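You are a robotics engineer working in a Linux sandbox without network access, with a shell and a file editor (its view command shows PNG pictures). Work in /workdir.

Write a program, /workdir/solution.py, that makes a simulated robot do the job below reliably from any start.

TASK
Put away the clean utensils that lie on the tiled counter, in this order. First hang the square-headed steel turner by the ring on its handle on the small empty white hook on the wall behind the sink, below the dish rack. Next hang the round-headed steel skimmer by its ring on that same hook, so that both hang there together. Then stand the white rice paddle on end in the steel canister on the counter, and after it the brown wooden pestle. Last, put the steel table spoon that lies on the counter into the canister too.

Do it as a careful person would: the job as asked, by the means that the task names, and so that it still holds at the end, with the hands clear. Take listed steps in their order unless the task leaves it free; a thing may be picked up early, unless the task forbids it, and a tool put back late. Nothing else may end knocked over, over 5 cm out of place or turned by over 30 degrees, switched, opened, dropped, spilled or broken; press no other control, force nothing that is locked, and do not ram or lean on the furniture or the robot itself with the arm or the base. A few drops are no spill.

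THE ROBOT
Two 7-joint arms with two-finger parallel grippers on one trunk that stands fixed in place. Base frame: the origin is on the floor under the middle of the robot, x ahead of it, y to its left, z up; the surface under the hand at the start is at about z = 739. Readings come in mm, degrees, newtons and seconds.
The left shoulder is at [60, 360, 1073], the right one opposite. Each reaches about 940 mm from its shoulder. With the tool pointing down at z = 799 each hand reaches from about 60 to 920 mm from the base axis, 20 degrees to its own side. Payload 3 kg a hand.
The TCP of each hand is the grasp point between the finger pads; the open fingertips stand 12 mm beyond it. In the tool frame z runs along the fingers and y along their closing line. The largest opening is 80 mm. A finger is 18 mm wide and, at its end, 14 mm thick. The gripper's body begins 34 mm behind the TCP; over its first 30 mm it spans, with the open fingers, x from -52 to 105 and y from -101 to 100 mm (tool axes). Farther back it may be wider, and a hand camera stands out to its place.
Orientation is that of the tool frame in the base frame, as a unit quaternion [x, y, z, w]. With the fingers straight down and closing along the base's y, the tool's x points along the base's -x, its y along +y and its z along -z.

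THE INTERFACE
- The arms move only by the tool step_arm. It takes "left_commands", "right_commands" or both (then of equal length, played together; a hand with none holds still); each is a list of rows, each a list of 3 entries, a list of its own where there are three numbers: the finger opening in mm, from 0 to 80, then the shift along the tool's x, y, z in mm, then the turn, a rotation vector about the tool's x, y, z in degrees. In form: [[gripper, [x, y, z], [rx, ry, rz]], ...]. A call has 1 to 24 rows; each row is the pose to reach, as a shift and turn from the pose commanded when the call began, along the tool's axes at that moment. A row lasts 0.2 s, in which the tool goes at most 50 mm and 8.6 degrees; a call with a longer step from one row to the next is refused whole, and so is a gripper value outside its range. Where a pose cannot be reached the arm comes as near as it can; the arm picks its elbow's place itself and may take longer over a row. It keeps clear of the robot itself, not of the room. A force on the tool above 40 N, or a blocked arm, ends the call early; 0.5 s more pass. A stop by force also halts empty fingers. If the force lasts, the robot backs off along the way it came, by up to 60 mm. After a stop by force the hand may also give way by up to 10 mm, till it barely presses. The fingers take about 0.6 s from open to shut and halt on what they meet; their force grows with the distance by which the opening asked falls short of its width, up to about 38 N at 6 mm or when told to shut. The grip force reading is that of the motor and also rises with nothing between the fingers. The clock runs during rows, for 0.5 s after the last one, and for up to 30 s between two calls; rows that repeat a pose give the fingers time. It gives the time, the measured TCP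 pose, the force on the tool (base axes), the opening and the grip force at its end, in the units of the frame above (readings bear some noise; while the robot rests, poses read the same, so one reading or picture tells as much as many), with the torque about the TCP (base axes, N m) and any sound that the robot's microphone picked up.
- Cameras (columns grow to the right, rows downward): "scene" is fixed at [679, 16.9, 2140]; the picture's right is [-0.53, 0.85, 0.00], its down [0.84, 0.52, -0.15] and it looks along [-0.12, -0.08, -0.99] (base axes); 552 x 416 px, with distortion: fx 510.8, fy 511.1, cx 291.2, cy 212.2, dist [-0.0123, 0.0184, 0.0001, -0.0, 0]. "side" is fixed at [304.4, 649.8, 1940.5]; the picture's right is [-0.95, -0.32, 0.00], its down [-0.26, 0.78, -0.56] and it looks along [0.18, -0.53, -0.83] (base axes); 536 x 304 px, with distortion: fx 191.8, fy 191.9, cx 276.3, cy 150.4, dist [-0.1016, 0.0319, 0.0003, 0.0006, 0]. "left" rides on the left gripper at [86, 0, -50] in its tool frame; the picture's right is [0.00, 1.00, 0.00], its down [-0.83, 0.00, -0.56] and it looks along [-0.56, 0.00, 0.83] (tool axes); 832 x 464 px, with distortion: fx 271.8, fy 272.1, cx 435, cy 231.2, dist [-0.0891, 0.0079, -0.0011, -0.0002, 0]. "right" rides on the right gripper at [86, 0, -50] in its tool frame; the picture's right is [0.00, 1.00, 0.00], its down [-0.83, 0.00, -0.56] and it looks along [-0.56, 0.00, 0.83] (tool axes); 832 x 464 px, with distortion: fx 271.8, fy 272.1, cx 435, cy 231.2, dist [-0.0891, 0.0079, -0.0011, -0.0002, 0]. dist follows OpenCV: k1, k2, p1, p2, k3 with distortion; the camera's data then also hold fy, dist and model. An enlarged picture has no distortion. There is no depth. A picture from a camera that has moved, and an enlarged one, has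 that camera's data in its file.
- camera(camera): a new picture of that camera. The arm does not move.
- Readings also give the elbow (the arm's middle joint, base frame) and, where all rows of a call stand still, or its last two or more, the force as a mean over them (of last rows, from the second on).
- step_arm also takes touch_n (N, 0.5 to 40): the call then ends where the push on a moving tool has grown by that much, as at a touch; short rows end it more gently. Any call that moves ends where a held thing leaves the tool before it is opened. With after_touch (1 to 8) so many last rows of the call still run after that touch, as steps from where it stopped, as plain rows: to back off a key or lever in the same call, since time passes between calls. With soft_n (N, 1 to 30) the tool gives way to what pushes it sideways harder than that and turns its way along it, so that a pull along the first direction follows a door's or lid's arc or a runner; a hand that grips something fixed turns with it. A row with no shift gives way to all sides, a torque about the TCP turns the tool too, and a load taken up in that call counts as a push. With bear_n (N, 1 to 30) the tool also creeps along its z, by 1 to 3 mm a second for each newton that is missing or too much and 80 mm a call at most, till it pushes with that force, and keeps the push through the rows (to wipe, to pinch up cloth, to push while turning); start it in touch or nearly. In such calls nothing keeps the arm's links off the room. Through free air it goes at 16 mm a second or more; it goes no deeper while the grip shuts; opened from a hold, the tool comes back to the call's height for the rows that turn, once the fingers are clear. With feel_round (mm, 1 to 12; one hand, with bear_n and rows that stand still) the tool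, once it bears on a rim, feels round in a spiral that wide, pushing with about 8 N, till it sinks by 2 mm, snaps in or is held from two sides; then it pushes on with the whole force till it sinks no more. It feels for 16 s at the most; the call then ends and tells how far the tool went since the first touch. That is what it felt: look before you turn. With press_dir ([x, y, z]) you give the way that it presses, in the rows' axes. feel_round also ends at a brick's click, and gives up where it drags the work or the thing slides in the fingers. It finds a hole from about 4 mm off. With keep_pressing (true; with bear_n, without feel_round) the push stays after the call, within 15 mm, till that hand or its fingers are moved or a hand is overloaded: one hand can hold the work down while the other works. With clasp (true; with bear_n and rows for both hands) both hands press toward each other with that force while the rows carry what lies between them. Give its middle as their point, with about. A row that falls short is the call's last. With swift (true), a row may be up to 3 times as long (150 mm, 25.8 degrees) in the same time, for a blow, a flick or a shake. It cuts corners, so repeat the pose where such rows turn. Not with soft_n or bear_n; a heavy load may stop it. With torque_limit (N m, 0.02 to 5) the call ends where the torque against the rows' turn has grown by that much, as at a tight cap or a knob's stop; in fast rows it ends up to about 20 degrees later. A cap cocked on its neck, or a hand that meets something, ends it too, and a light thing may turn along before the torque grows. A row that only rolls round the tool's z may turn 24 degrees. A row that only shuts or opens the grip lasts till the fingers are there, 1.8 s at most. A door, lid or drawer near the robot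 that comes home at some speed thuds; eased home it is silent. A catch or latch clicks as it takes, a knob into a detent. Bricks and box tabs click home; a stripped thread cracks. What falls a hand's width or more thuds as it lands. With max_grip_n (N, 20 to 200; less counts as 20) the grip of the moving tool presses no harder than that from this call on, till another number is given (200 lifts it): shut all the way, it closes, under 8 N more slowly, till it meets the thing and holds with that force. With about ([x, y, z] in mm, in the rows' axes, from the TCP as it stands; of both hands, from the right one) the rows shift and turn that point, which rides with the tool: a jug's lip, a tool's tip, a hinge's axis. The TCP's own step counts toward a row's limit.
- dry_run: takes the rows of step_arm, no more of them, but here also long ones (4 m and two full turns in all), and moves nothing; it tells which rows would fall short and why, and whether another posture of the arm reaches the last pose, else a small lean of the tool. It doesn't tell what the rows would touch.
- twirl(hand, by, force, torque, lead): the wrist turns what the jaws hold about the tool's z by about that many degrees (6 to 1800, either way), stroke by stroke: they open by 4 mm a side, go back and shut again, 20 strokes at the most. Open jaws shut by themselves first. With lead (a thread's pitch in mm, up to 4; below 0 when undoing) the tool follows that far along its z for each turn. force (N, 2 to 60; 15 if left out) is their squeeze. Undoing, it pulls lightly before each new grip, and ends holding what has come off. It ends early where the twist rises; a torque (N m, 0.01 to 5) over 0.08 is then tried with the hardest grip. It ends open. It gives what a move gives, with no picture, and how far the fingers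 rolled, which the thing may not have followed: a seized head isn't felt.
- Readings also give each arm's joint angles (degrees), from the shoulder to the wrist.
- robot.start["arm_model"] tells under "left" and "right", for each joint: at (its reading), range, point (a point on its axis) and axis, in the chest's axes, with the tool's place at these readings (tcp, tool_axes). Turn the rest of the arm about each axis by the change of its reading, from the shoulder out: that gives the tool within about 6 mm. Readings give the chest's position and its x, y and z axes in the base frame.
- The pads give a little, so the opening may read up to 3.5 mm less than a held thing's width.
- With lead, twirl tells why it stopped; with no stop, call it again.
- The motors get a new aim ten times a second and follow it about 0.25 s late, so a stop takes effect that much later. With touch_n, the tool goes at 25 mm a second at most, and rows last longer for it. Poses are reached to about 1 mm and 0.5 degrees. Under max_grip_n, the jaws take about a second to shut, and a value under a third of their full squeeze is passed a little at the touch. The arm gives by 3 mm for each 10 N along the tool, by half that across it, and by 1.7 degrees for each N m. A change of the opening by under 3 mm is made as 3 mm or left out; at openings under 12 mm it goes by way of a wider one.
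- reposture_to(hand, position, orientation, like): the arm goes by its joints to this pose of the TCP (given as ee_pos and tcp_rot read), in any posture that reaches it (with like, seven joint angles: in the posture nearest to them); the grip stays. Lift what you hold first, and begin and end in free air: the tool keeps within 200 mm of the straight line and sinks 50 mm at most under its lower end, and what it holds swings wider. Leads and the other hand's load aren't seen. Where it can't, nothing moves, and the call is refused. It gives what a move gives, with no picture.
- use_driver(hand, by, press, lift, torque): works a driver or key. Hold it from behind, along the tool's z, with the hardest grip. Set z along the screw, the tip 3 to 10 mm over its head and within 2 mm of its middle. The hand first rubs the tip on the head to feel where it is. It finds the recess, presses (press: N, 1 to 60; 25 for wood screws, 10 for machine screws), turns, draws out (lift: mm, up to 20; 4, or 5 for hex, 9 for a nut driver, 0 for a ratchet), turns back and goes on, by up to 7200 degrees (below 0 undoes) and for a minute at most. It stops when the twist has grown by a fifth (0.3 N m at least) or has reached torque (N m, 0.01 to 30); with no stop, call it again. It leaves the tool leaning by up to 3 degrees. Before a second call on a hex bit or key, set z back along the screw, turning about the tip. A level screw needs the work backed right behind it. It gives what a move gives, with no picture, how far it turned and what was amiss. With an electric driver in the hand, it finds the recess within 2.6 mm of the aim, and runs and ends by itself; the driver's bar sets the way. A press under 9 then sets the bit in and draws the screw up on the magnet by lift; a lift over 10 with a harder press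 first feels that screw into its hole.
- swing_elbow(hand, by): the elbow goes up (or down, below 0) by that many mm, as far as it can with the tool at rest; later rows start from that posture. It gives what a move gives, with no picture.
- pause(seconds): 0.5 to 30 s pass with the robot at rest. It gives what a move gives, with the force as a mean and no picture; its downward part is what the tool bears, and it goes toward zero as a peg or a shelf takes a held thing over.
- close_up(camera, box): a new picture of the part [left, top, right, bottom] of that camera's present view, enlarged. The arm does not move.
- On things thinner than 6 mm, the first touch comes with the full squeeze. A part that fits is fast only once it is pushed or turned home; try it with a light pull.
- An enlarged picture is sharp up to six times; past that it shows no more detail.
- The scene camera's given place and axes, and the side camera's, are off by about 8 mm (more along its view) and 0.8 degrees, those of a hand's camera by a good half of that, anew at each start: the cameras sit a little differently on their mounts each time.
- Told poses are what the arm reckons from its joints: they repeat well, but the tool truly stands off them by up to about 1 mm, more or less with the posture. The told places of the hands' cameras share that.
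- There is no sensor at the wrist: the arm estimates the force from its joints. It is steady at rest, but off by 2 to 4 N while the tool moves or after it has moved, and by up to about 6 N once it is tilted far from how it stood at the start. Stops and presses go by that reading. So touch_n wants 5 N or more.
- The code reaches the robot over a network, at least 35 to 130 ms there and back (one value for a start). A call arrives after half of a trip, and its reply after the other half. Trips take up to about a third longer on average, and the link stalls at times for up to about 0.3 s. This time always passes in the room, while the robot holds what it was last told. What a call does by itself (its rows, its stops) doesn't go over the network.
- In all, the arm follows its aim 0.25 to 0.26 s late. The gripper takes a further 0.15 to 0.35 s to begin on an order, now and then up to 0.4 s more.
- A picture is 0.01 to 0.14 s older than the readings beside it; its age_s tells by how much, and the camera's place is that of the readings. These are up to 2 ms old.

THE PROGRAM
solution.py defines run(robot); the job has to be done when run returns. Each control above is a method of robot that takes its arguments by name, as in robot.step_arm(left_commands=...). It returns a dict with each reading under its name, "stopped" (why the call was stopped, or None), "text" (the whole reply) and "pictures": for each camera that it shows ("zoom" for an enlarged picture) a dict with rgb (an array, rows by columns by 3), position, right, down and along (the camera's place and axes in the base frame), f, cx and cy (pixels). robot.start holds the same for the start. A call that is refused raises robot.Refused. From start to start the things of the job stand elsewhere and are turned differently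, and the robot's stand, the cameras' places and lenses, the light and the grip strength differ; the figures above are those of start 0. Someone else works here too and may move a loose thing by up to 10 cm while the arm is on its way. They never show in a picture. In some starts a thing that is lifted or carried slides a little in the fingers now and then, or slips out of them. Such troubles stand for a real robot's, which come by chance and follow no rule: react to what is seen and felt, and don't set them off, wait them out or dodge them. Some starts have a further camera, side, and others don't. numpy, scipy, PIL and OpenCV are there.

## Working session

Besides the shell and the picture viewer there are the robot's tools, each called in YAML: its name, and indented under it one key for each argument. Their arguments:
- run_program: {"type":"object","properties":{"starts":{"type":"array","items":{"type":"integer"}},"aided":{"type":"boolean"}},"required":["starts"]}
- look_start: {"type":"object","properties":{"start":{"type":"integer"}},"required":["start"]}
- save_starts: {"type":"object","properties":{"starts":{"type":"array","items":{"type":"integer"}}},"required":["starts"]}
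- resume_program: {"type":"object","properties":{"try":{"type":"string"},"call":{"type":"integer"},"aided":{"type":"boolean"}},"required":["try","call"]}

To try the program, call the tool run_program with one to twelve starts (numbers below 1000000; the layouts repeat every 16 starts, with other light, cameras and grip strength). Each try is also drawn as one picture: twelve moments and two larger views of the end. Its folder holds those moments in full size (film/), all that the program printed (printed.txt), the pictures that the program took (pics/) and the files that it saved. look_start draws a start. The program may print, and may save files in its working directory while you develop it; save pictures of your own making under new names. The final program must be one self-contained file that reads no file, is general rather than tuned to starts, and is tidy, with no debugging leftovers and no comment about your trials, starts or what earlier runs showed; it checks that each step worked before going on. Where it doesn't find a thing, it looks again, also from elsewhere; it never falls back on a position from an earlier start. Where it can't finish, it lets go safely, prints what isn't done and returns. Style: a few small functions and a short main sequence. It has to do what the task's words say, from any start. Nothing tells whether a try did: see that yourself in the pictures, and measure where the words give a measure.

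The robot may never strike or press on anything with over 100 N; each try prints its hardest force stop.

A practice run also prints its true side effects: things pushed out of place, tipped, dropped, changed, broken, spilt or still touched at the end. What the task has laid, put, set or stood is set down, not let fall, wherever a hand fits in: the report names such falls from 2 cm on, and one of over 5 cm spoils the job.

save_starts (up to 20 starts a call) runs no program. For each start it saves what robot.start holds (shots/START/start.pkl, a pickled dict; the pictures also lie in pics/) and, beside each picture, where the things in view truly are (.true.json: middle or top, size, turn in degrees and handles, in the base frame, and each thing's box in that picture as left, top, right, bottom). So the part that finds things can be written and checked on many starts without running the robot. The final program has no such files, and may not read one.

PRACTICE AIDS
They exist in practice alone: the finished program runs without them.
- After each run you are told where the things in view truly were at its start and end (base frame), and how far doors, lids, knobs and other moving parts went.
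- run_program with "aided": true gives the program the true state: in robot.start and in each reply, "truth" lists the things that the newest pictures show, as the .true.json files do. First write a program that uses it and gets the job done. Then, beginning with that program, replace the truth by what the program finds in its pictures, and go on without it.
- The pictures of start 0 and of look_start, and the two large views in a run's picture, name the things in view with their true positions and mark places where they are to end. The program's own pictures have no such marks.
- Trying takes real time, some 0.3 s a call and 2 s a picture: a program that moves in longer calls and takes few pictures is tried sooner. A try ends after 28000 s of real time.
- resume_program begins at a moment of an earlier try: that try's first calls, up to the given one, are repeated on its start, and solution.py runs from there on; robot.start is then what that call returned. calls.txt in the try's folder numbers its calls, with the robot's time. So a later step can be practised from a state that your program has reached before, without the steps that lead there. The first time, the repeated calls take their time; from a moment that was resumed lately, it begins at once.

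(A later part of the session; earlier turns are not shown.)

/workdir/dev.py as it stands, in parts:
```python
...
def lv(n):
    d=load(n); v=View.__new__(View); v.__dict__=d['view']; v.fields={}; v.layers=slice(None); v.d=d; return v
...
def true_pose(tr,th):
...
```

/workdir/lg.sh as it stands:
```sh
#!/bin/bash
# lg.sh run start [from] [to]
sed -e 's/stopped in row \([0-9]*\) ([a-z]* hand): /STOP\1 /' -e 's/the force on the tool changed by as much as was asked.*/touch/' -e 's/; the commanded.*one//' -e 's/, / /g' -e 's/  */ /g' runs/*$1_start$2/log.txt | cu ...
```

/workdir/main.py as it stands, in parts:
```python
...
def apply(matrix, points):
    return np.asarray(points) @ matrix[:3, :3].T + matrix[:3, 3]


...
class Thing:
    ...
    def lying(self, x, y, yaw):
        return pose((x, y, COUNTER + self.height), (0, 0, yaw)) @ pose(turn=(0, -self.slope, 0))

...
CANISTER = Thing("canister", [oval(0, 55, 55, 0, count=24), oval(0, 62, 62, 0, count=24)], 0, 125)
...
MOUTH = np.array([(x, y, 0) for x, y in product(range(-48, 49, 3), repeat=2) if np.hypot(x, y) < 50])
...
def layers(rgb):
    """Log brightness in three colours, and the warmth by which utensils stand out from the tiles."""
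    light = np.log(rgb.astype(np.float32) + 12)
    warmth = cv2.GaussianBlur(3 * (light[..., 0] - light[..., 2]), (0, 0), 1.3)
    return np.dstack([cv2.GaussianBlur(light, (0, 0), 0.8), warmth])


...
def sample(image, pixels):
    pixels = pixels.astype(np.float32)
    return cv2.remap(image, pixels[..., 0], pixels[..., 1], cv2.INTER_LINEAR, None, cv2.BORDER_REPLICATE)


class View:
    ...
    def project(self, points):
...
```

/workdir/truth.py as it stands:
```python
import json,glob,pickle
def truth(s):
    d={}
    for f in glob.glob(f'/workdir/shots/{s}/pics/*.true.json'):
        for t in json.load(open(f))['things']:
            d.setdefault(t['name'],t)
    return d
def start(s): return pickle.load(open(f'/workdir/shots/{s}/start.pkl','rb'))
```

View /workdir/v/m.png

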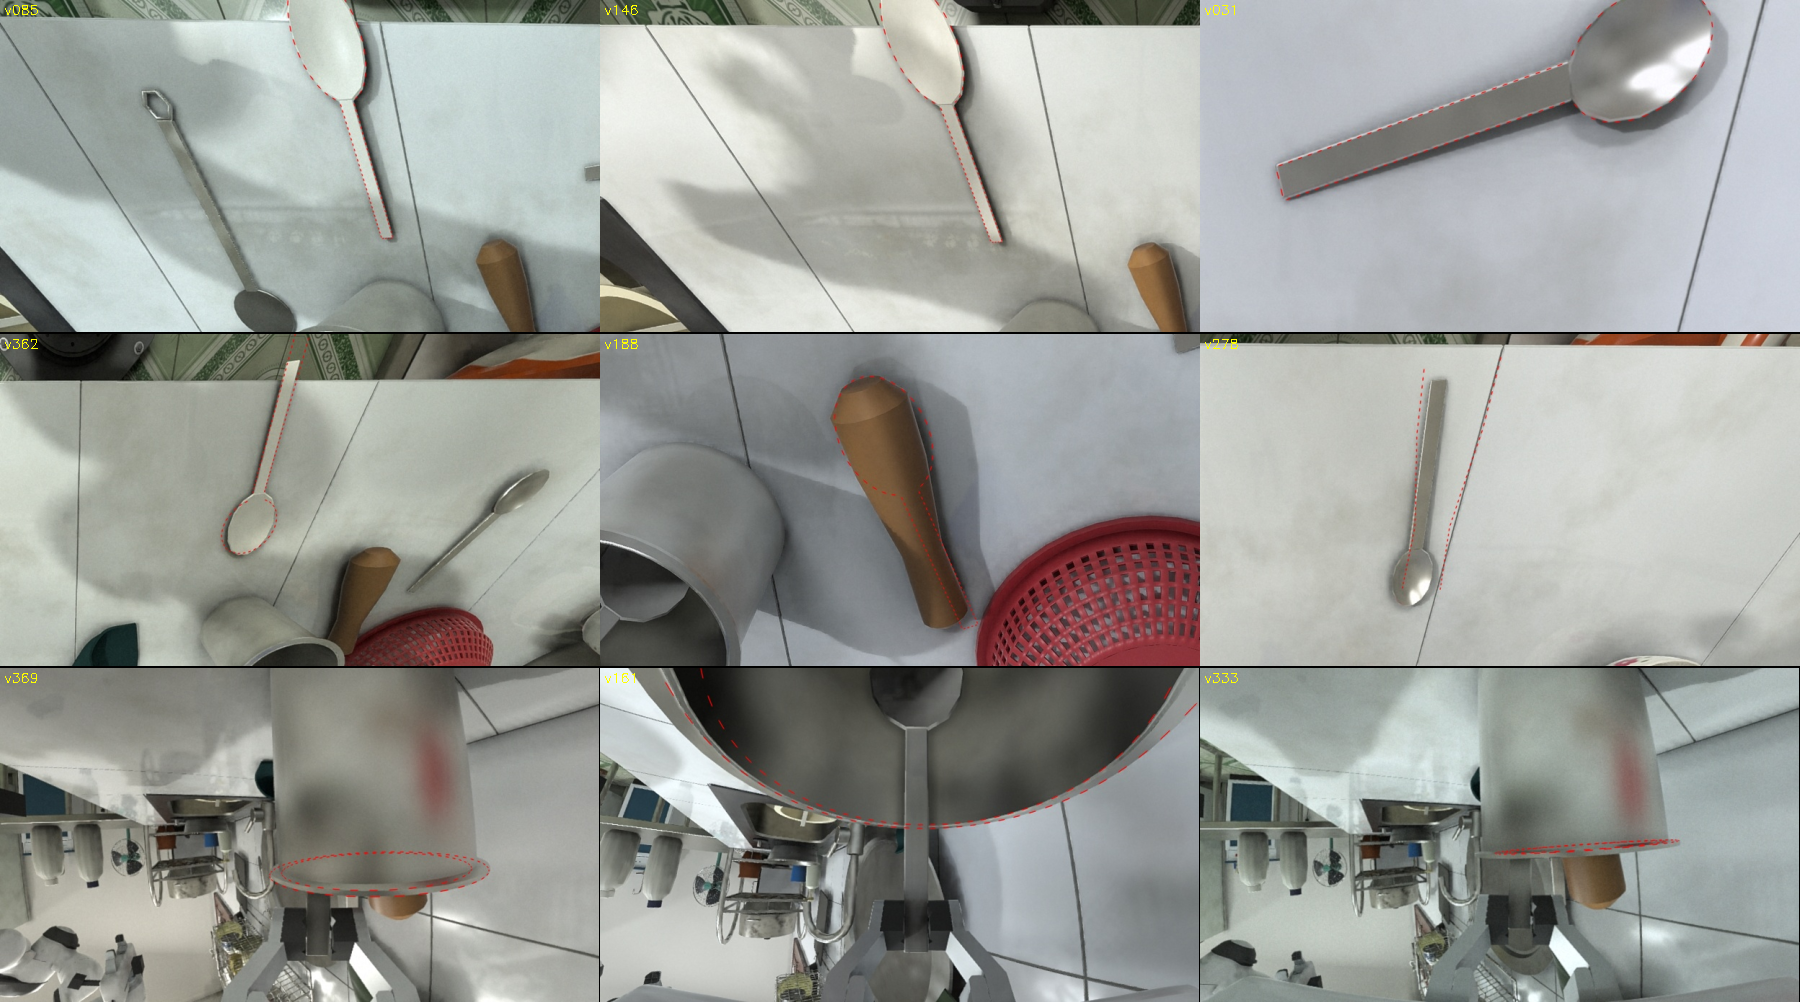

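```bash
cd /workdir && cat > t13.py <<'E'
from dev import *
for s in (32,33,35):
    d=f'runs/016_start{s}'; V=[]
    for f in sorted(glob.glob(d+'/v*.pkl')):
        v=lv(f)
        if v.d['side']=='left' and abs(v.focal[0]-272)<20 and abs(v.d['at'][2,3]-1060)<3 and v.d['at'][2,2]<-.99:
            if not V or np.linalg.norm(v.d['at'][:3,3]-V[0][1].d['at'][:3,3])<5:
                if V or v.d['who'].endswith('survey'): V.append((f[-8:-4],v))
    c=true_pose(s,CANISTER); P=apply(c,MOUTH)
    S=[sample(layers(v.rgb)[...,1],v.project(P)[None]) for _,v in V]
    print(s,' '.join('%s%s:%.2f/%.2f'%(V[i][0],(V[i][1].d['thing'] or '-')[-3:],np.mean(np.abs(S[i]-S[i-1])>.25),np.mean(np.abs(S[i]-S[i-1]-np.median(S[i]-S[i-1]))>.4)) for i in range(1,len(V))))
    if s==32:
        ims=[]
        for n,v in V:
            x,y=v.project(c[:3,3]).astype(int); im=cv2.resize(v.rgb[y-60:y+60,x-70:x+70,::-1],None,fx=1.5,fy=1.5); cv2.putText(im,n,(2,12),0,.5,(0,255,255)); ims.append(im)
        ims=ims[3:]; ims+=[ims[0]*0]*(-len(ims)%8); cv2.imwrite('v/m.png',np.vstack([np.hstack(ims[i:i+8]) for i in range(0,len(ims),8)]))
E
python3 t13.py
```

```text
32 v085-:0.00/0.00 v144-:0.00/0.00 v150-:0.00/0.00 v175-:0.00/0.00 v180-:0.00/0.00 v200dle:0.00/0.00 v202dle:0.00/0.00 v203dle:0.00/0.00 v204dle:0.00/0.00 v221-:0.51/0.14 v234-:0.00/0.00 v236-:0.00/0.00 v240-:0.00/0.00 v258tle:0.00/0.00 v260tle:0.00/0.00 v261tle:0.00/0.00 v262tle:0.00/0.00 v276-:0.49/0.09 v281-:0.00/0.00 v285-:0.00/0.00 v320-:0.00/0.00 v333-:0.00/0.00 v335-:0.00/0.00 v338-:0.00/0.00 v357oon:0.09/0.00 v359oon:0.00/0.00 v360oon:0.00/0.00 v361oon:0.00/0.00 v376-:0.17/0.10 v389-:0.00/0.00
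33 v084-:0.00/0.00 v135-:0.00/0.00 v140-:0.00/0.00 v156-:0.00/0.00 v162-:0.00/0.00 v186-:0.00/0.00 v191-:0.00/0.00 v210dle:0.00/0.00 v212dle:0.00/0.00 v213dle:0.00/0.00 v214dle:0.01/0.00 v230-:0.74/0.15 v243-:0.00/0.00 v245-:0.01/0.00 v249-:0.00/0.00 v267tle:0.00/0.00 v269tle:0.00/0.00 v270tle:0.00/0.00 v271tle:0.01/0.00 v285-:0.50/0.09 v298-:0.00/0.00 v300-:0.00/0.00 v303-:0.00/0.00 v320oon:0.00/0.00 v322oon:0.00/0.00 v323oon:0.00/0.00 v324oon:0.00/0.00 v339-:0.13/0.07 v352-:0.00/0.00
35 v079-:0.00/0.00 v130-:0.00/0.00 v135-:0.00/0.00 v162-:0.00/0.00 v167-:0.00/0.00 v185dle:0.61/0.02 v187dle:0.77/0.00 v188dle:0.00/0.00 v203-:0.67/0.10 v217-:0.03/0.02 v232-:0.00/0.00 v243-:0.01/0.00 v255-:0.00/0.00 v266-:0.00/0.00 v271-:0.00/0.00 v277-:0.01/0.00 v285-:0.00/0.00 v289-:0.01/0.00 v294-:0.00/0.00 v305-:0.00/0.00 v310-:0.00/0.00 v345-:0.00/0.00 v349-:0.01/0.00 v354-:0.00/0.00 v389-:0.02/0.00 v402-:0.00/0.00 v404-:0.00/0.00 v408-:0.00/0.00 v426tle:0.03/0.02 v428tle:0.00/0.00 v429tle:0.00/0.00 v444-:0.28/0.10 v457-:0.00/0.00 v459-:0.04/0.03 v462-:0.01/0.00 v479oon:0.04/0.04 v481oon:0.00/0.00 v482oon:0.00/0.00 v498-:0.30/0.10 v511-:0.00/0.00
```

View /workdir/v/m.png

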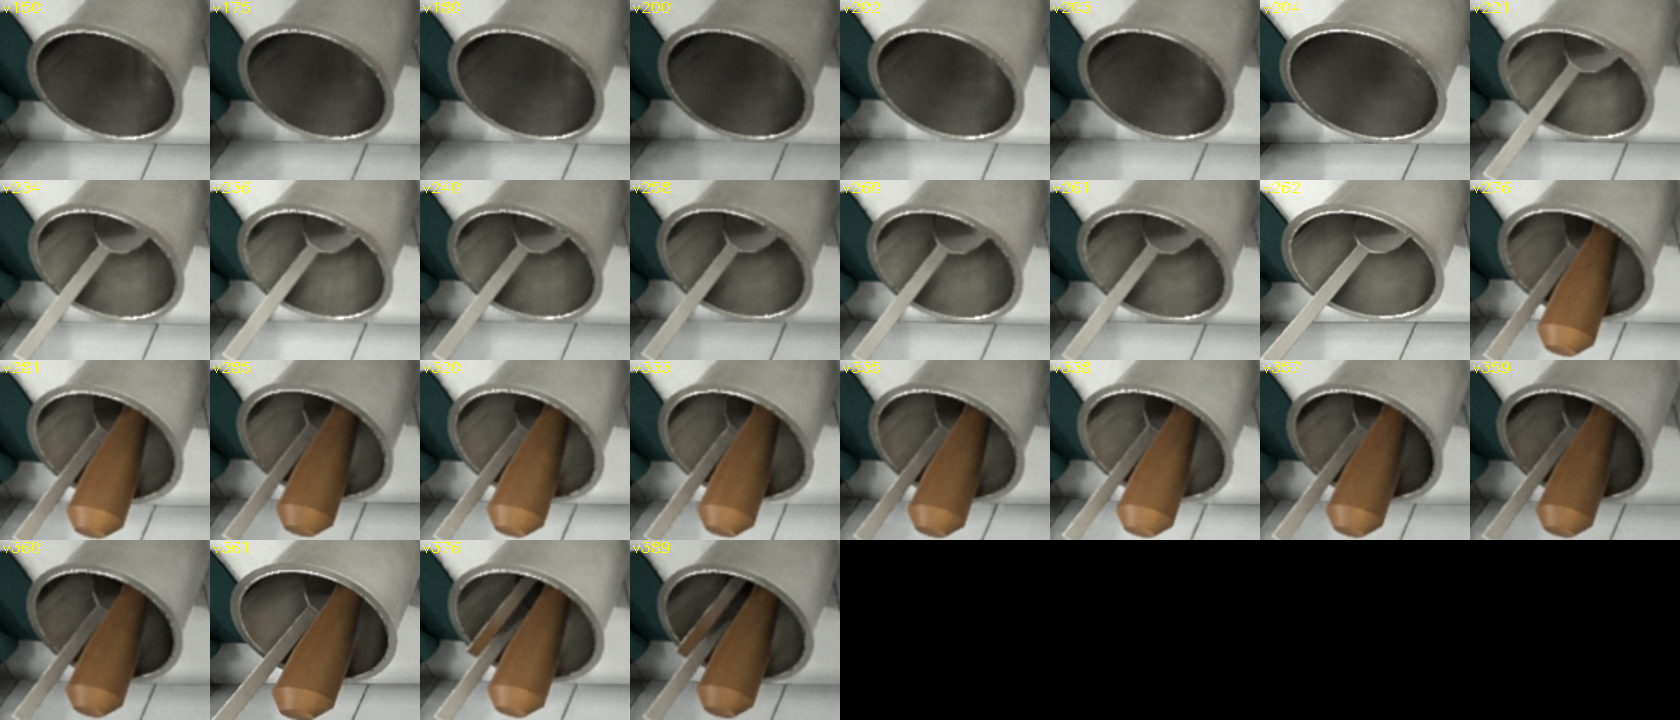

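```bash
cd /workdir && ./lg.sh 016 33 | awk '$1>283 && $1<322' | grep -v -E 'dry|pestle|spoon|canister' | sed -e 's/\[[-0-9 ]*\] F/F/' | cut -c1-150; cat > t14.py <<'E'
import re,collections
from dev import *
T=[];F=[]
for d in sorted(glob.glob('runs/01[46]_*')):
    for l in open(d+'/log.txt'):
        m=re.search(r'like \S*spot>is_mouth canister (v\d+) \((\S+) (\S+) .*\] ([-\d.]+) TRUE \[([^\]]*)\]',l)
        if m:
            v=lv(f'{d}/{m[1]}'); at=CANISTER.lying(float(m[2]),float(m[3]),0); ins=sample(v.rgb,v.project(apply(at,MOUTH))[None]).mean(2)
            (T if np.linalg.norm(np.array(m[5].split(),float))<15 else F).append((round(float(np.percentile(ins,35)/np.median(v.rgb)),2),float(m[4]),d[5:].replace('_start','/')+m[1]))
print(len(T),sorted(T)[-6:],sorted(T,key=lambda t:t[1])[:8],sep='\n'); print(len(F),sorted(F,key=lambda t:-t[1])[:8])
E
python3 t14.py
```

```text
 284.4 #139 l fetch>look_for>move (601.1 396.3 1059.7 | y-0.0) p-0 F [0.6 0.9 -0.3] gap 80.1 
 284.4 like fetch>look_for>spot paddle v141 (608.6 227.0 747.0 | -0.0 -0.0 -177.9) [0.98 0.65] 0.73 TRUE [-1.2 1.5 -3. ] tilt 0/-0 age 0
 285.6 #142 l fetch>look_for>trip (601.1 396.3 1059.7 | y-0.0) p-0 F [0.9 0.9 -0.5] gap 80.1 
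 291.0 #144 l fetch>take>move (526.0 237.2 877.0 | y-164.1) p0 F [0.8 0.1 -0.4] gap 80.1 
 292.4 #145 l fetch>take>move (519.4 223.2 817.9 | y-177.9) p-0 F [1.4 0.1 -0.7] gap 80.1 
 292.4 like fetch>take paddle v146 (608.9 225.7 747.0 | -0.0 -0.0 -177.6) [0.94 0.69] 0.75 TRUE [-1. -0.2 -3. ] tilt 0/-0 age 0
 294.0 #147 l fetch>take>move (519.0 221.9 797.1 | y-177.5) p-0 F [0.7 0.4 0.2] gap 38.2 
 297.5 #148 l fetch>take>feel (519.5 221.4 760.4 | y-177.5) p-0 F [1.4 -0.4 0.2] gap 38.2 STOP13 touch
 298.3 #149 l fetch>take>feel (519.5 221.8 760.2 | y-177.6) p0 F [1.5 -1.2 3.5] gap 38.4 
 299.7 #150 l take>bear>feel (519.6 222.0 760.2 | y-177.6) p0 F [0.5 0.5 0.5] gap 38.2 STOP4 touch
 301.8 #151 l take>bear>feel (519.0 223.0 760.3 | y-177.7) p-0 F [1.3 0.8 0.5] gap 38.2 STOP8 touch
 302.5 #152 l take>bear>move (519.0 222.5 760.6 | y-177.7) p-0 F [0.9 0.4 0.0] gap 38.2 
 302.5 !! TROUBLE something is in the way of the rice paddle
 308.0 #153 l fetch>take>trip (541.0 269.0 915.7 | y-129.9) p1 F [1.2 -0.2 -1.0] gap 38.2 
 312.3 #154 l fetch>take>trip (600.5 394.7 1060.2 | y-0.0) p0 F [0.2 0.1 -0.6] gap 38.2 
 313.6 #155 l fetch>go_home (600.5 394.6 1060.3 | y-0.1) p0 F [0.3 0.0 -0.4] gap 80.1 
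 313.6 like fetch>survey>spot paddle v157 (611.1 233.8 747.0 | 0.0 0.0 178.7) [0.07 0.33] 0.13 TRUE [-36. 48.1 -3. ] tilt 0/-0 age 0
 313.6 like fetch>survey>spot paddle v158 (644.9 191.5 747.0 | -0.0 -0.0 -177.7) [0.92 0.9 ] 0.91 TRUE [-0.9 0.7 -3. ] tilt 0/-0 age 0
 316.1 #161 l fetch>look_for>move (600.5 394.6 1060.3 | y-0.1) p0 F [0.2 0.0 -0.3] gap 80.1 
 316.1 like fetch>look_for>spot paddle v163 (644.8 191.5 747.0 | -0.0 -0.0 -177.8) [0.94 0.9 ] 0.91 TRUE [-1.1 0.9 -3. ] tilt 0/-0 age 0
 317.2 #164 l fetch>look_for>trip (600.5 394.6 1060.3 | y-0.1) p0 F [0.1 0.0 -0.6] gap 80.1 
 320.0 #166 l fetch>take>move (555.5 187.4 817.6 | y2.5) p0 F [1.1 0.8 -0.3] gap 80.1 
 320.0 like fetch>take paddle v167 (647.0 190.9 747.0 | -0.0 -0.0 -177.6) [0.95 0.94] 0.95 TRUE [ 1.1 -0.1 -3. ] tilt 0/-0 age 0
 321.6 #168 l fetch>take>move (557.0 187.2 797.2 | y2.4) p-0 F [0.9 0.6 0.8] gap 37.6 
149
[(0.49, 0.74, '016/43v174'), (0.49, 0.74, '016/43v264'), (0.49, 0.78, '016/43v336'), (0.49, 0.79, '016/43v273'), (0.49, 0.81, '016/43v327'), (0.5, 0.76, '014/12v304')]
[(0.46, 0.4, '014/12v279'), (0.46, 0.41, '014/12v279'), (0.34, 0.43, '014/12v321'), (0.3, 0.49, '014/12v116'), (0.3, 0.49, '014/12v234'), (0.31, 0.51, '014/29v262'), (0.3, 0.52, '014/12v204'), (0.31, 0.52, '014/29v027')]
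2 [(0.8, 0.39, '014/12v279'), (0.57, 0.38, '014/12v279')]
```

```bash
cd /workdir && wc -l main.py tail.py && sed -n 1,420p main.py
```

```text
  834 main.py
   73 tail.py
  907 total
"""Hang the turner and the skimmer on the wall hook, then stand the rice paddle, the pestle and the
spoon in the canister. Lengths are in mm and angles in degrees; a pose is a 4 x 4 matrix."""
from contextlib import contextmanager
from dataclasses import dataclass
from itertools import chain, product

import cv2
import numpy as np
from scipy import fft, ndimage
from scipy.spatial.distance import cdist
from scipy.spatial.transform import Rotation

COUNTER = 739.0
COUNTER_DEPTH = 505.0
UP = np.array([0.0, 0.0, 1.0])
BRIGHTNESS, WARMTH = 1, 3
VIEWPOINTS = [(0, 0, 0), (-90, 0, 0), (-90, -130, 0), (-90, 130, 0), (0, -130, -40)]
RANDOM = np.random.default_rng(0)


class Trouble(Exception):
    """A step did not work out."""


# ---------------------------------------------------------------- poses

def pose(at=(0, 0, 0), turn=(0, 0, 0)):
    matrix = np.eye(4)
    matrix[:3, :3] = Rotation.from_rotvec(turn, degrees=True).as_matrix()
    matrix[:3, 3] = at
    return matrix


def about(pivot, turn):
    return pose(pivot, turn) @ pose(np.negative(pivot))


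def raised(matrix, by):
    return pose(by * UP) @ matrix


def apply(matrix, points):
    return np.asarray(points) @ matrix[:3, :3].T + matrix[:3, 3]


def inverse(matrix):
    return np.linalg.inv(matrix)


def turn_of(matrix):
    return Rotation.from_matrix(matrix[:3, :3]).as_rotvec(degrees=True)


def yaw_of(matrix):
    """The heading that has the y axis of a pose to its left."""
    return np.degrees(np.arctan2(-matrix[0, 1], matrix[1, 1]))


def distance(one, other):
    return np.linalg.norm(one[:3, 3] - other[:3, 3])


def mismatch(one, other):
    """The largest shift or turn from one pose to the other."""
    step = inverse(one) @ other
    return np.abs([*step[:3, 3], *turn_of(step)]).max()


def heading(angle):
    return np.array([np.cos(np.radians(angle)), np.sin(np.radians(angle)), 0.0])


def pointing(at, yaw=0.0, pitch=0.0):
    """The tool pitched from straight down toward the heading yaw, with its camera trailing."""
    return pose(at, (0, 0, yaw)) @ pose(turn=(0, 180 - pitch, 0))


def line(start, goal, stride=35.0, long_way=False):
    """Evenly spaced poses up to the goal. They turn about the vertical the short or the long way."""
    yaw = (yaw_of(goal) - yaw_of(start) + 180) % 360 - 180
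    yaw -= np.copysign(360, yaw) * long_way
    tilt = turn_of(inverse(start) @ pose(turn=(0, 0, -yaw)) @ goal)
    count = int(max(distance(start, goal), (abs(yaw) + np.linalg.norm(tilt)) * 5) / stride) + 1
    path = []
    for share in np.linspace(0, 1, count + 1)[1:]:
        path.append(pose(turn=(0, 0, share * yaw)) @ start @ pose(turn=share * tilt))
        path[-1][:3, 3] = start[:3, 3] + share * (goal - start)[:3, 3]
    return path


def lines(start, *goals, stride=35.0):
    return [at for a, b in zip((start, *goals), goals) for at in line(a, b, stride)]


# ---------------------------------------------------------------- shapes

def edges(corners, z=0.0, step=4.0):
    """Cut a polyline into short segments. A point is x, y, z and, on a round rod, its radius."""
    corners = np.array([(*corner, *(z, 0.0)[len(corner) - 2:]) for corner in corners], float)
    cuts = [np.linspace(a, b, max(1, round(np.linalg.norm(b - a) / step)) + 1)
            for a, b in zip(corners, corners[1:])]
    return np.concatenate([np.stack([cut[:-1], cut[1:]], 1) for cut in cuts])


def mirrored(segments):
    return np.concatenate([segments, segments * [1, -1, 1, -1]])


def rod(corners, step=4.0):
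    segments = edges(corners, step=step)
    return np.concatenate([segments, segments * [1, 1, 1, -1]])


def oval(middle, long, wide, z, upto=180.0, count=14):
    angles = np.radians(np.linspace(0, upto, count + 1))
    return mirrored(edges(np.c_[middle + long * np.cos(angles), wide * np.sin(angles)], z, 99))


def placed(matrix, parts):
    return [np.dstack([apply(matrix, part[..., :3]), part[..., 3]]) for part in parts]


def points_of(parts, at):
    return apply(at, np.concatenate(parts)[:, 0, :3])


def block(*spans):
    return np.array(list(product(*(np.linspace(low, high, int(high - low) // 14 + 2) for low, high in spans))))


@dataclass(eq=False)
class Thing:
    """A thing's x runs from the end that is held to the other end, and its z is up as it lies."""
    name: str
    parts: list
    length: float
    height: float
    slope: float = 0.0
    width: float = 0.0
    grip: np.ndarray = None
    balance: int = 0

    def lying(self, x, y, yaw):
        return pose((x, y, COUNTER + self.height), (0, 0, yaw)) @ pose(turn=(0, -self.slope, 0))

    def points(self, at=np.eye(4)):
        return points_of(self.parts, at)


RING = rod([(*11 * heading(angle), 1.1) for angle in range(30, 331, 60)], 2.5)
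SHANK = mirrored(edges([(12, 7), (166, 7)]))
BLADE = mirrored(edges([(166.5, 9), (166.5, 28), (236.5, 28), (236.5, 0)]))
TURNER = Thing("turner", [RING, SHANK, BLADE], 237, 2, 0, 14, pointing((75, 0, 13), 0, -34), 100)
SKIMMER = Thing("skimmer", [RING, SHANK, oval(206, 34, 34, 0, 165)], 240, 2, 0, 14, TURNER.grip, 100)
PADDLE = Thing("rice paddle", [mirrored(edges([(0, 0), (0, 6), (114, 6)])), oval(152, 38, 27.5, 1, 165)],
               190, 8, 0, 12, pointing((14, 0, 7), 180, -40), 90)
PESTLE = Thing("pestle", [rod([(13, 0, 0, 23), (50, 0, 0, 21.7), (80, 0, 0, 17.5)]),
                          rod([(80, 0, 0, 17.5), (112, 0, 0, 13.2), (163, 0, 0, 16)])],
               172, 23.5, -2.6, 46, pointing((22, 0, 2), 180, -42.6), 50)
SPOON = Thing("spoon", [mirrored(edges([(0, 0), (0, 5.7), (110, 5.7)])), oval(135, 25, 18, 0.5, 160)],
              160, 1.5, 3.2, 11.5, pointing((14, 0, 13), 180, -36.8), 75)
CANISTER = Thing("canister", [oval(0, 55, 55, 0, count=24), oval(0, 62, 62, 0, count=24)], 0, 125)
CANISTER_DEPTH = 121.0
MOUTH = np.array([(x, y, 0) for x, y in product(range(-48, 49, 3), repeat=2) if np.hypot(x, y) < 50])
SHOULDERS = mirrored(edges([(166.5, 9), (166.5, 28), (180, 28)]))
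THINGS = [TURNER, SKIMMER, PADDLE, PESTLE, SPOON, CANISTER]

# How far each ring goes onto the hook; where each end goes on the canister's floor, and the lean.
ON_HOOK = {TURNER: 25, SKIMMER: 15}
IN_CANISTER = {PADDLE: [(23, 0, 0), (9, 0, 0)], PESTLE: [(-5, 2, 0), (5, 8, 0)],
               SPOON: [(-20, -22, 0), (-4, -4.5, 0)]}

# The hook's origin is the end of its tip, and its x points into the wall.
ON_WALL = pose((35.3, 0, 10), (0, -90, 0))
HOOK_PLATE = [oval(3.8, 12.8, 12.8, 2.1, 165), mirrored(edges([(-31, 0), (-31, 31), (31, 31), (31, 0)]))]
HOOK = [rod([(0, 0, 0, 1.6), (6.7, 0, -16.2, 1.6), (32, 0, -14.1, 1.6), (32, 0, 10.3, 1.6)], 2.0),
        *placed(ON_WALL, HOOK_PLATE)]

# The hand, in the tool frame.
FINGER_PADS = mirrored(np.concatenate([edges([(9.1, 49, 8.8), (8.4, 49.2, -5.7)], step=1.2),
                                       edges([(8.4, 48, -6), (-8.4, 48, -6), (-8.4, 41.5, -6)], step=1.2),
                                       edges([(9.1, 49, 8.8), (9.1, 41.5, 8.8)], step=1.2)]))
HAND = np.concatenate([block((-28, 28), (-101, 101), (-95, -36)), block((-52, 104), (-18, 18), (-80, -44)),
                       block((-48, 48), (-48, 48), (-290, -95))[::3]])
FINGER = block((-9, 9), (0, 14), (-36, 12))


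# ---------------------------------------------------------------- vision

def layers(rgb):
    """Log brightness in three colours, and the warmth by which utensils stand out from the tiles."""
    light = np.log(rgb.astype(np.float32) + 12)
    warmth = cv2.GaussianBlur(3 * (light[..., 0] - light[..., 2]), (0, 0), 1.3)
    return np.dstack([cv2.GaussianBlur(light, (0, 0), 0.8), warmth])


def edge_field(image, floor):
    """Edge directions as doubled angles: one field with weak edges counting nearly in full,
    and one that peaks on the very edge."""
    slope = np.atleast_3d(cv2.Scharr(image, -1, 1, 0) + 1j * cv2.Scharr(image, -1, 0, 1)) / 32
    tensor = (slope ** 2).mean(2)
    size = np.abs(tensor) + 1e-12
    return tensor / (size + floor ** 2), tensor / size * np.log1p(np.sqrt(size) / floor)


def sample(image, pixels):
    pixels = pixels.astype(np.float32)
    return cv2.remap(image, pixels[..., 0], pixels[..., 1], cv2.INTER_LINEAR, None, cv2.BORDER_REPLICATE)


class View:
    """A picture together with the camera that took it."""

    def __init__(self, picture, correction=0.0):
        self.rgb, self.eye = picture["rgb"], picture["position"] + correction
        self.axes = np.array([picture["right"], picture["down"], picture["along"]])
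        self.focal = np.array([picture["f"], picture.get("fy", picture["f"])])
        self.centre = np.array([picture["cx"], picture["cy"]])
        self.lens = picture.get("dist", np.zeros(5))
        self.fields, self.layers = {}, slice(None)

    def by_warmth(self):
        """Go by warmth alone, which shows the true silhouette of shiny steel."""
        self.layers = WARMTH
        return self

    def project(self, points):
        local = (points - self.eye) @ self.axes.T
        x, y = np.moveaxis(local[..., :2] / np.maximum(local[..., 2:], 1.0), -1, 0)
        k1, k2, p1, p2, k3 = self.lens
        r = np.minimum(x * x + y * y, 6.0)
        scale = 1 + r * (k1 + r * (k2 + r * k3))
        return self.centre + self.focal * np.stack([x * scale + 2 * p1 * x * y + p2 * (r + 2 * x * x),
                                                    y * scale + 2 * p2 * x * y + p1 * (r + 2 * y * y)], -1)

    def field(self, blur):
        """The edge field, blurred by that many pixels; for None the one that peaks on the edge."""
        if not self.fields:
            self.fields[0], self.fields[None] = (np.dstack([f.real, f.imag]).astype(np.float32)
                                                 for f in edge_field(layers(self.rgb)[..., self.layers], 0.008))
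        if blur not in self.fields:
            self.fields[blur] = cv2.GaussianBlur(self.fields[0], (0, 0), blur)
        return self.fields[blur]

    def agreement(self, pixels, blur):
        """How well the picture has an edge along each of the segments [poses, n, 2, 2]."""
        way = pixels[..., 1, :] - pixels[..., 0, :]
        normal = (way[..., 1] - 1j * way[..., 0]) ** 2
        seen = sample(self.field(blur), pixels.mean(-2))
        return (seen[..., 0] * normal.real + seen[..., 1] * normal.imag) / (np.abs(normal) + 1e-9)

    def outline(self, segments, poses):
        """Pixels of the segments at each pose. A rod shows its profile to any side."""
        points = segments[..., :3].reshape(-1, 3) @ poses[:, :3, :3].transpose(0, 2, 1) + poses[:, None, :3, 3]
        points = points.reshape(len(poses), -1, 2, 3)
        if segments[..., 3].any():
            across = np.cross(points[:, :, 1:] - points[:, :, :1], points[:, :, :1] - self.eye)
            points += segments[..., 3:] * across / np.linalg.norm(across, axis=-1, keepdims=True)
        return self.project(points)


def support(views, parts, at):
    """The share of each part's outline that the pictures show."""
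    return np.array([np.mean([view.agreement(view.outline(part, at[None]), 0) for view in views])
                     for part in parts])


def likeness(views, parts, at):
    shares = support(views, parts, at)
    return (shares.mean() + shares.min()) / 2


def fit(views, parts, guess, spread, pivot=(0, 0, 0), rounds=16, count=240):
    """Shift and turn a pose along its own axes, by about spread, till the outline lies on edges."""
    segments = np.concatenate(parts)
    weights = np.concatenate([np.full(len(part), 1 / len(part)) for part in parts])
    spread = np.array(spread, float)
    mean, scatter = np.zeros(6), np.eye(6)

    def poses(steps):
        moves = np.tile(np.eye(4), (len(steps), 1, 1))
        moves[:, :3, :3] = Rotation.from_rotvec(steps[:, 3:] * spread[3:], degrees=True).as_matrix()
        moves[:, :3, 3] = steps[:, :3] * spread[:3] + pivot - moves[:, :3, :3] @ pivot
        return guess @ moves

    for left in range(rounds, 0, -1):
        steps = RANDOM.multivariate_normal(mean, scatter, count) * (spread > 0)
        trials, scores = poses(steps), -0.002 * (steps ** 2).sum(1)
        for view in views:
            pixels = view.outline(segments, trials)
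            wander = np.median(pixels[:, :, 0].std(0).min(-1))
            blur = None if wander < 1.5 or left < 5 else min(8, 2 ** int(np.log2(wander / 1.5)))
            scores += view.agreement(pixels, blur) @ weights
        best = steps[np.argsort(-scores)[:count // 10]]
        scatter = 0.3 * scatter + 0.7 * (best - mean).T @ (best - mean) / len(best) + 1e-9 * np.eye(6)
        mean = best.mean(0)
    return poses(mean[None])[0]


def match(view, parts, layer, plane, size, yaws, cell):
    """Lay the picture onto a plane and slide the outline over it: scores and places."""
    rows, columns = (np.arange(0, extent, cell) for extent in size)
    grid = np.stack(np.meshgrid(rows, columns, [0.0], indexing="ij"), -1)[:, :, 0]
    field = edge_field(sample(layers(view.rgb)[..., layer], view.project(apply(plane, grid))), 0.015)[0]
    field = ndimage.gaussian_filter(field, 0.7) - ndimage.gaussian_filter(field, 4)
    segments = np.concatenate(parts) @ [1j, 1, 0, 1] / cell
    weights = np.concatenate([np.full(len(part), 1 / len(part) / len(parts)) for part in parts])
    middle = segments.mean()
    shape = [fft.next_fast_len(n + int(np.abs(segments - middle).max()) + 2) for n in field.shape]
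    spectrum = fft.fft2(field.astype(np.complex64), shape)
    found = []
    for yaw in yaws:
        turn = np.exp(-1j * np.radians(yaw))
        spots, ways = (segments.mean(1) - middle) * turn, np.diff(segments)[:, 0] * turn
        stamp = np.zeros(shape, np.complex64)
        np.add.at(stamp, (np.rint(spots.imag).astype(int), np.rint(spots.real).astype(int)),
                  -weights * (ways / np.abs(ways)) ** 2)
        scores = fft.ifft2(spectrum * fft.fft2(stamp).conj()).real[:len(rows), :len(columns)]
        for _ in range(3):
            row, column = np.unravel_index(scores.argmax(), scores.shape)
            origin = (column + 1j * row - middle * turn) * cell
            found.append((scores[row, column], plane @ pose((origin.imag, origin.real, 0), (0, 0, yaw))))
            scores[max(0, row - 10):row + 10, max(0, column - 10):column + 10] = -1
    return found


def distinct(found, count, apart=12.0):
    kept = []
    for _, at in sorted(found, key=lambda entry: -entry[0]):
        if len(kept) < count and all(distance(at, other) > apart for other in kept):
            kept.append(at)
    return kept


def settle(view, thing, guess, reach):
    """Fit a thing that rests on the counter."""
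    level = pose(guess[:3, 3], (0, 0, yaw_of(guess)))
    spread = [reach, reach, 0, 0, 0, 0.4 * reach if thing.length else 0]
    level = fit([view], placed(inverse(level) @ guess, thing.parts), level, spread, (thing.length / 2, 0, 0))
    return thing.lying(*level[:2, 3], yaw_of(level))


# ---------------------------------------------------------------- arms

class Arm:
    """An arm with its gripper and its camera. It works in trips that begin and end at its home."""

    def __init__(self, robot, side, posture):
        self.robot, self.side, self.posture, self.reading = robot, side, posture, robot.start
        self.aim, self.opening, self.mount, self.trail = self.at, 80.0, np.zeros(3), []
        self.home = self.thing = self.taken = self.held = None

    def read(self, name):
        return self.reading[f"{self.side}_{name}"]

    @property
    def at(self):
        return pose(self.read("ee_pos"), Rotation.from_quat(self.read("tcp_rot")).as_rotvec(degrees=True))

    def rows(self, path):
        steps = inverse(self.aim) @ np.array(path)
        return {f"{self.side}_commands": [[self.opening, step[:3, 3].tolist(), turn_of(step).tolist()]
                                          for step in steps]}

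    def reaches(self, path):
        """Whether the arm can go along the path and back."""
        there = path[::-(len(path) // 12 + 1)][::-1]
        return "fall short" not in self.robot.dry_run(**self.rows([*there, *there[-2::-1], self.aim]))["text"]

    def follow(self, path, **options):
        """Go through the poses; gives those that are left after a stop."""
        for first in range(0, len(path), 24):
            rows = [self.aim, *path[first:first + 24]]
            self.reading = self.robot.step_arm(**self.rows(rows[1:]), **options)
            if self.reading["stopped"] or mismatch(rows[-1], self.at) > 6:
                passed = np.argmin([mismatch(row, self.at) for row in rows[:-1]])
                self.trail += rows[:passed]
                self.aim = self.at
                return path[first + passed:]
            error = inverse(rows[-1]) @ self.at
            self.trail += rows[:-1]
            self.aim = rows[-1] @ pose(0.25 * error[:3, 3], 0.25 * turn_of(error))
        return []

    def move(self, *goals, stride=35.0):
        left = self.follow(lines(self.aim, *goals, stride=stride))
        self.check_hold()
        if left:
            raise Trouble(f"the {self.side} arm did not get through")

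    def feel(self, *goals, stride=3.0):
        """Move gently and tell whether something is in the way. A touch counts when it repeats."""
        stops, force = [], 6
        while goals := self.follow(lines(self.aim, *goals, stride=stride), touch_n=force):
            self.check_hold()
            if len(stops) > 3 or any(distance(stop, self.aim) < 1.5 for stop in stops):
                return True
            stops, force = stops + [self.aim], 10
        return False

    def bear(self, goal):
        """Creep toward the goal till the hand or its load is borne up; tell whether it was."""
        touched = self.feel(goal, stride=0.7)
        self.move(raised(self.at, 0.5))
        return touched

    @contextmanager
    def trip(self):
        """Whatever happens inside, the hand comes back along the trail that it left."""
        outer, self.trail = self.trail, []
        try:
            yield
        finally:
            way = self.trail[::-1]
            for _ in range(3):
                way = self.follow(lines(self.aim, *way))
            self.trail = outer

    def go_home(self, home):
        """Take the empty hand to this pose, in the usual posture."""
```

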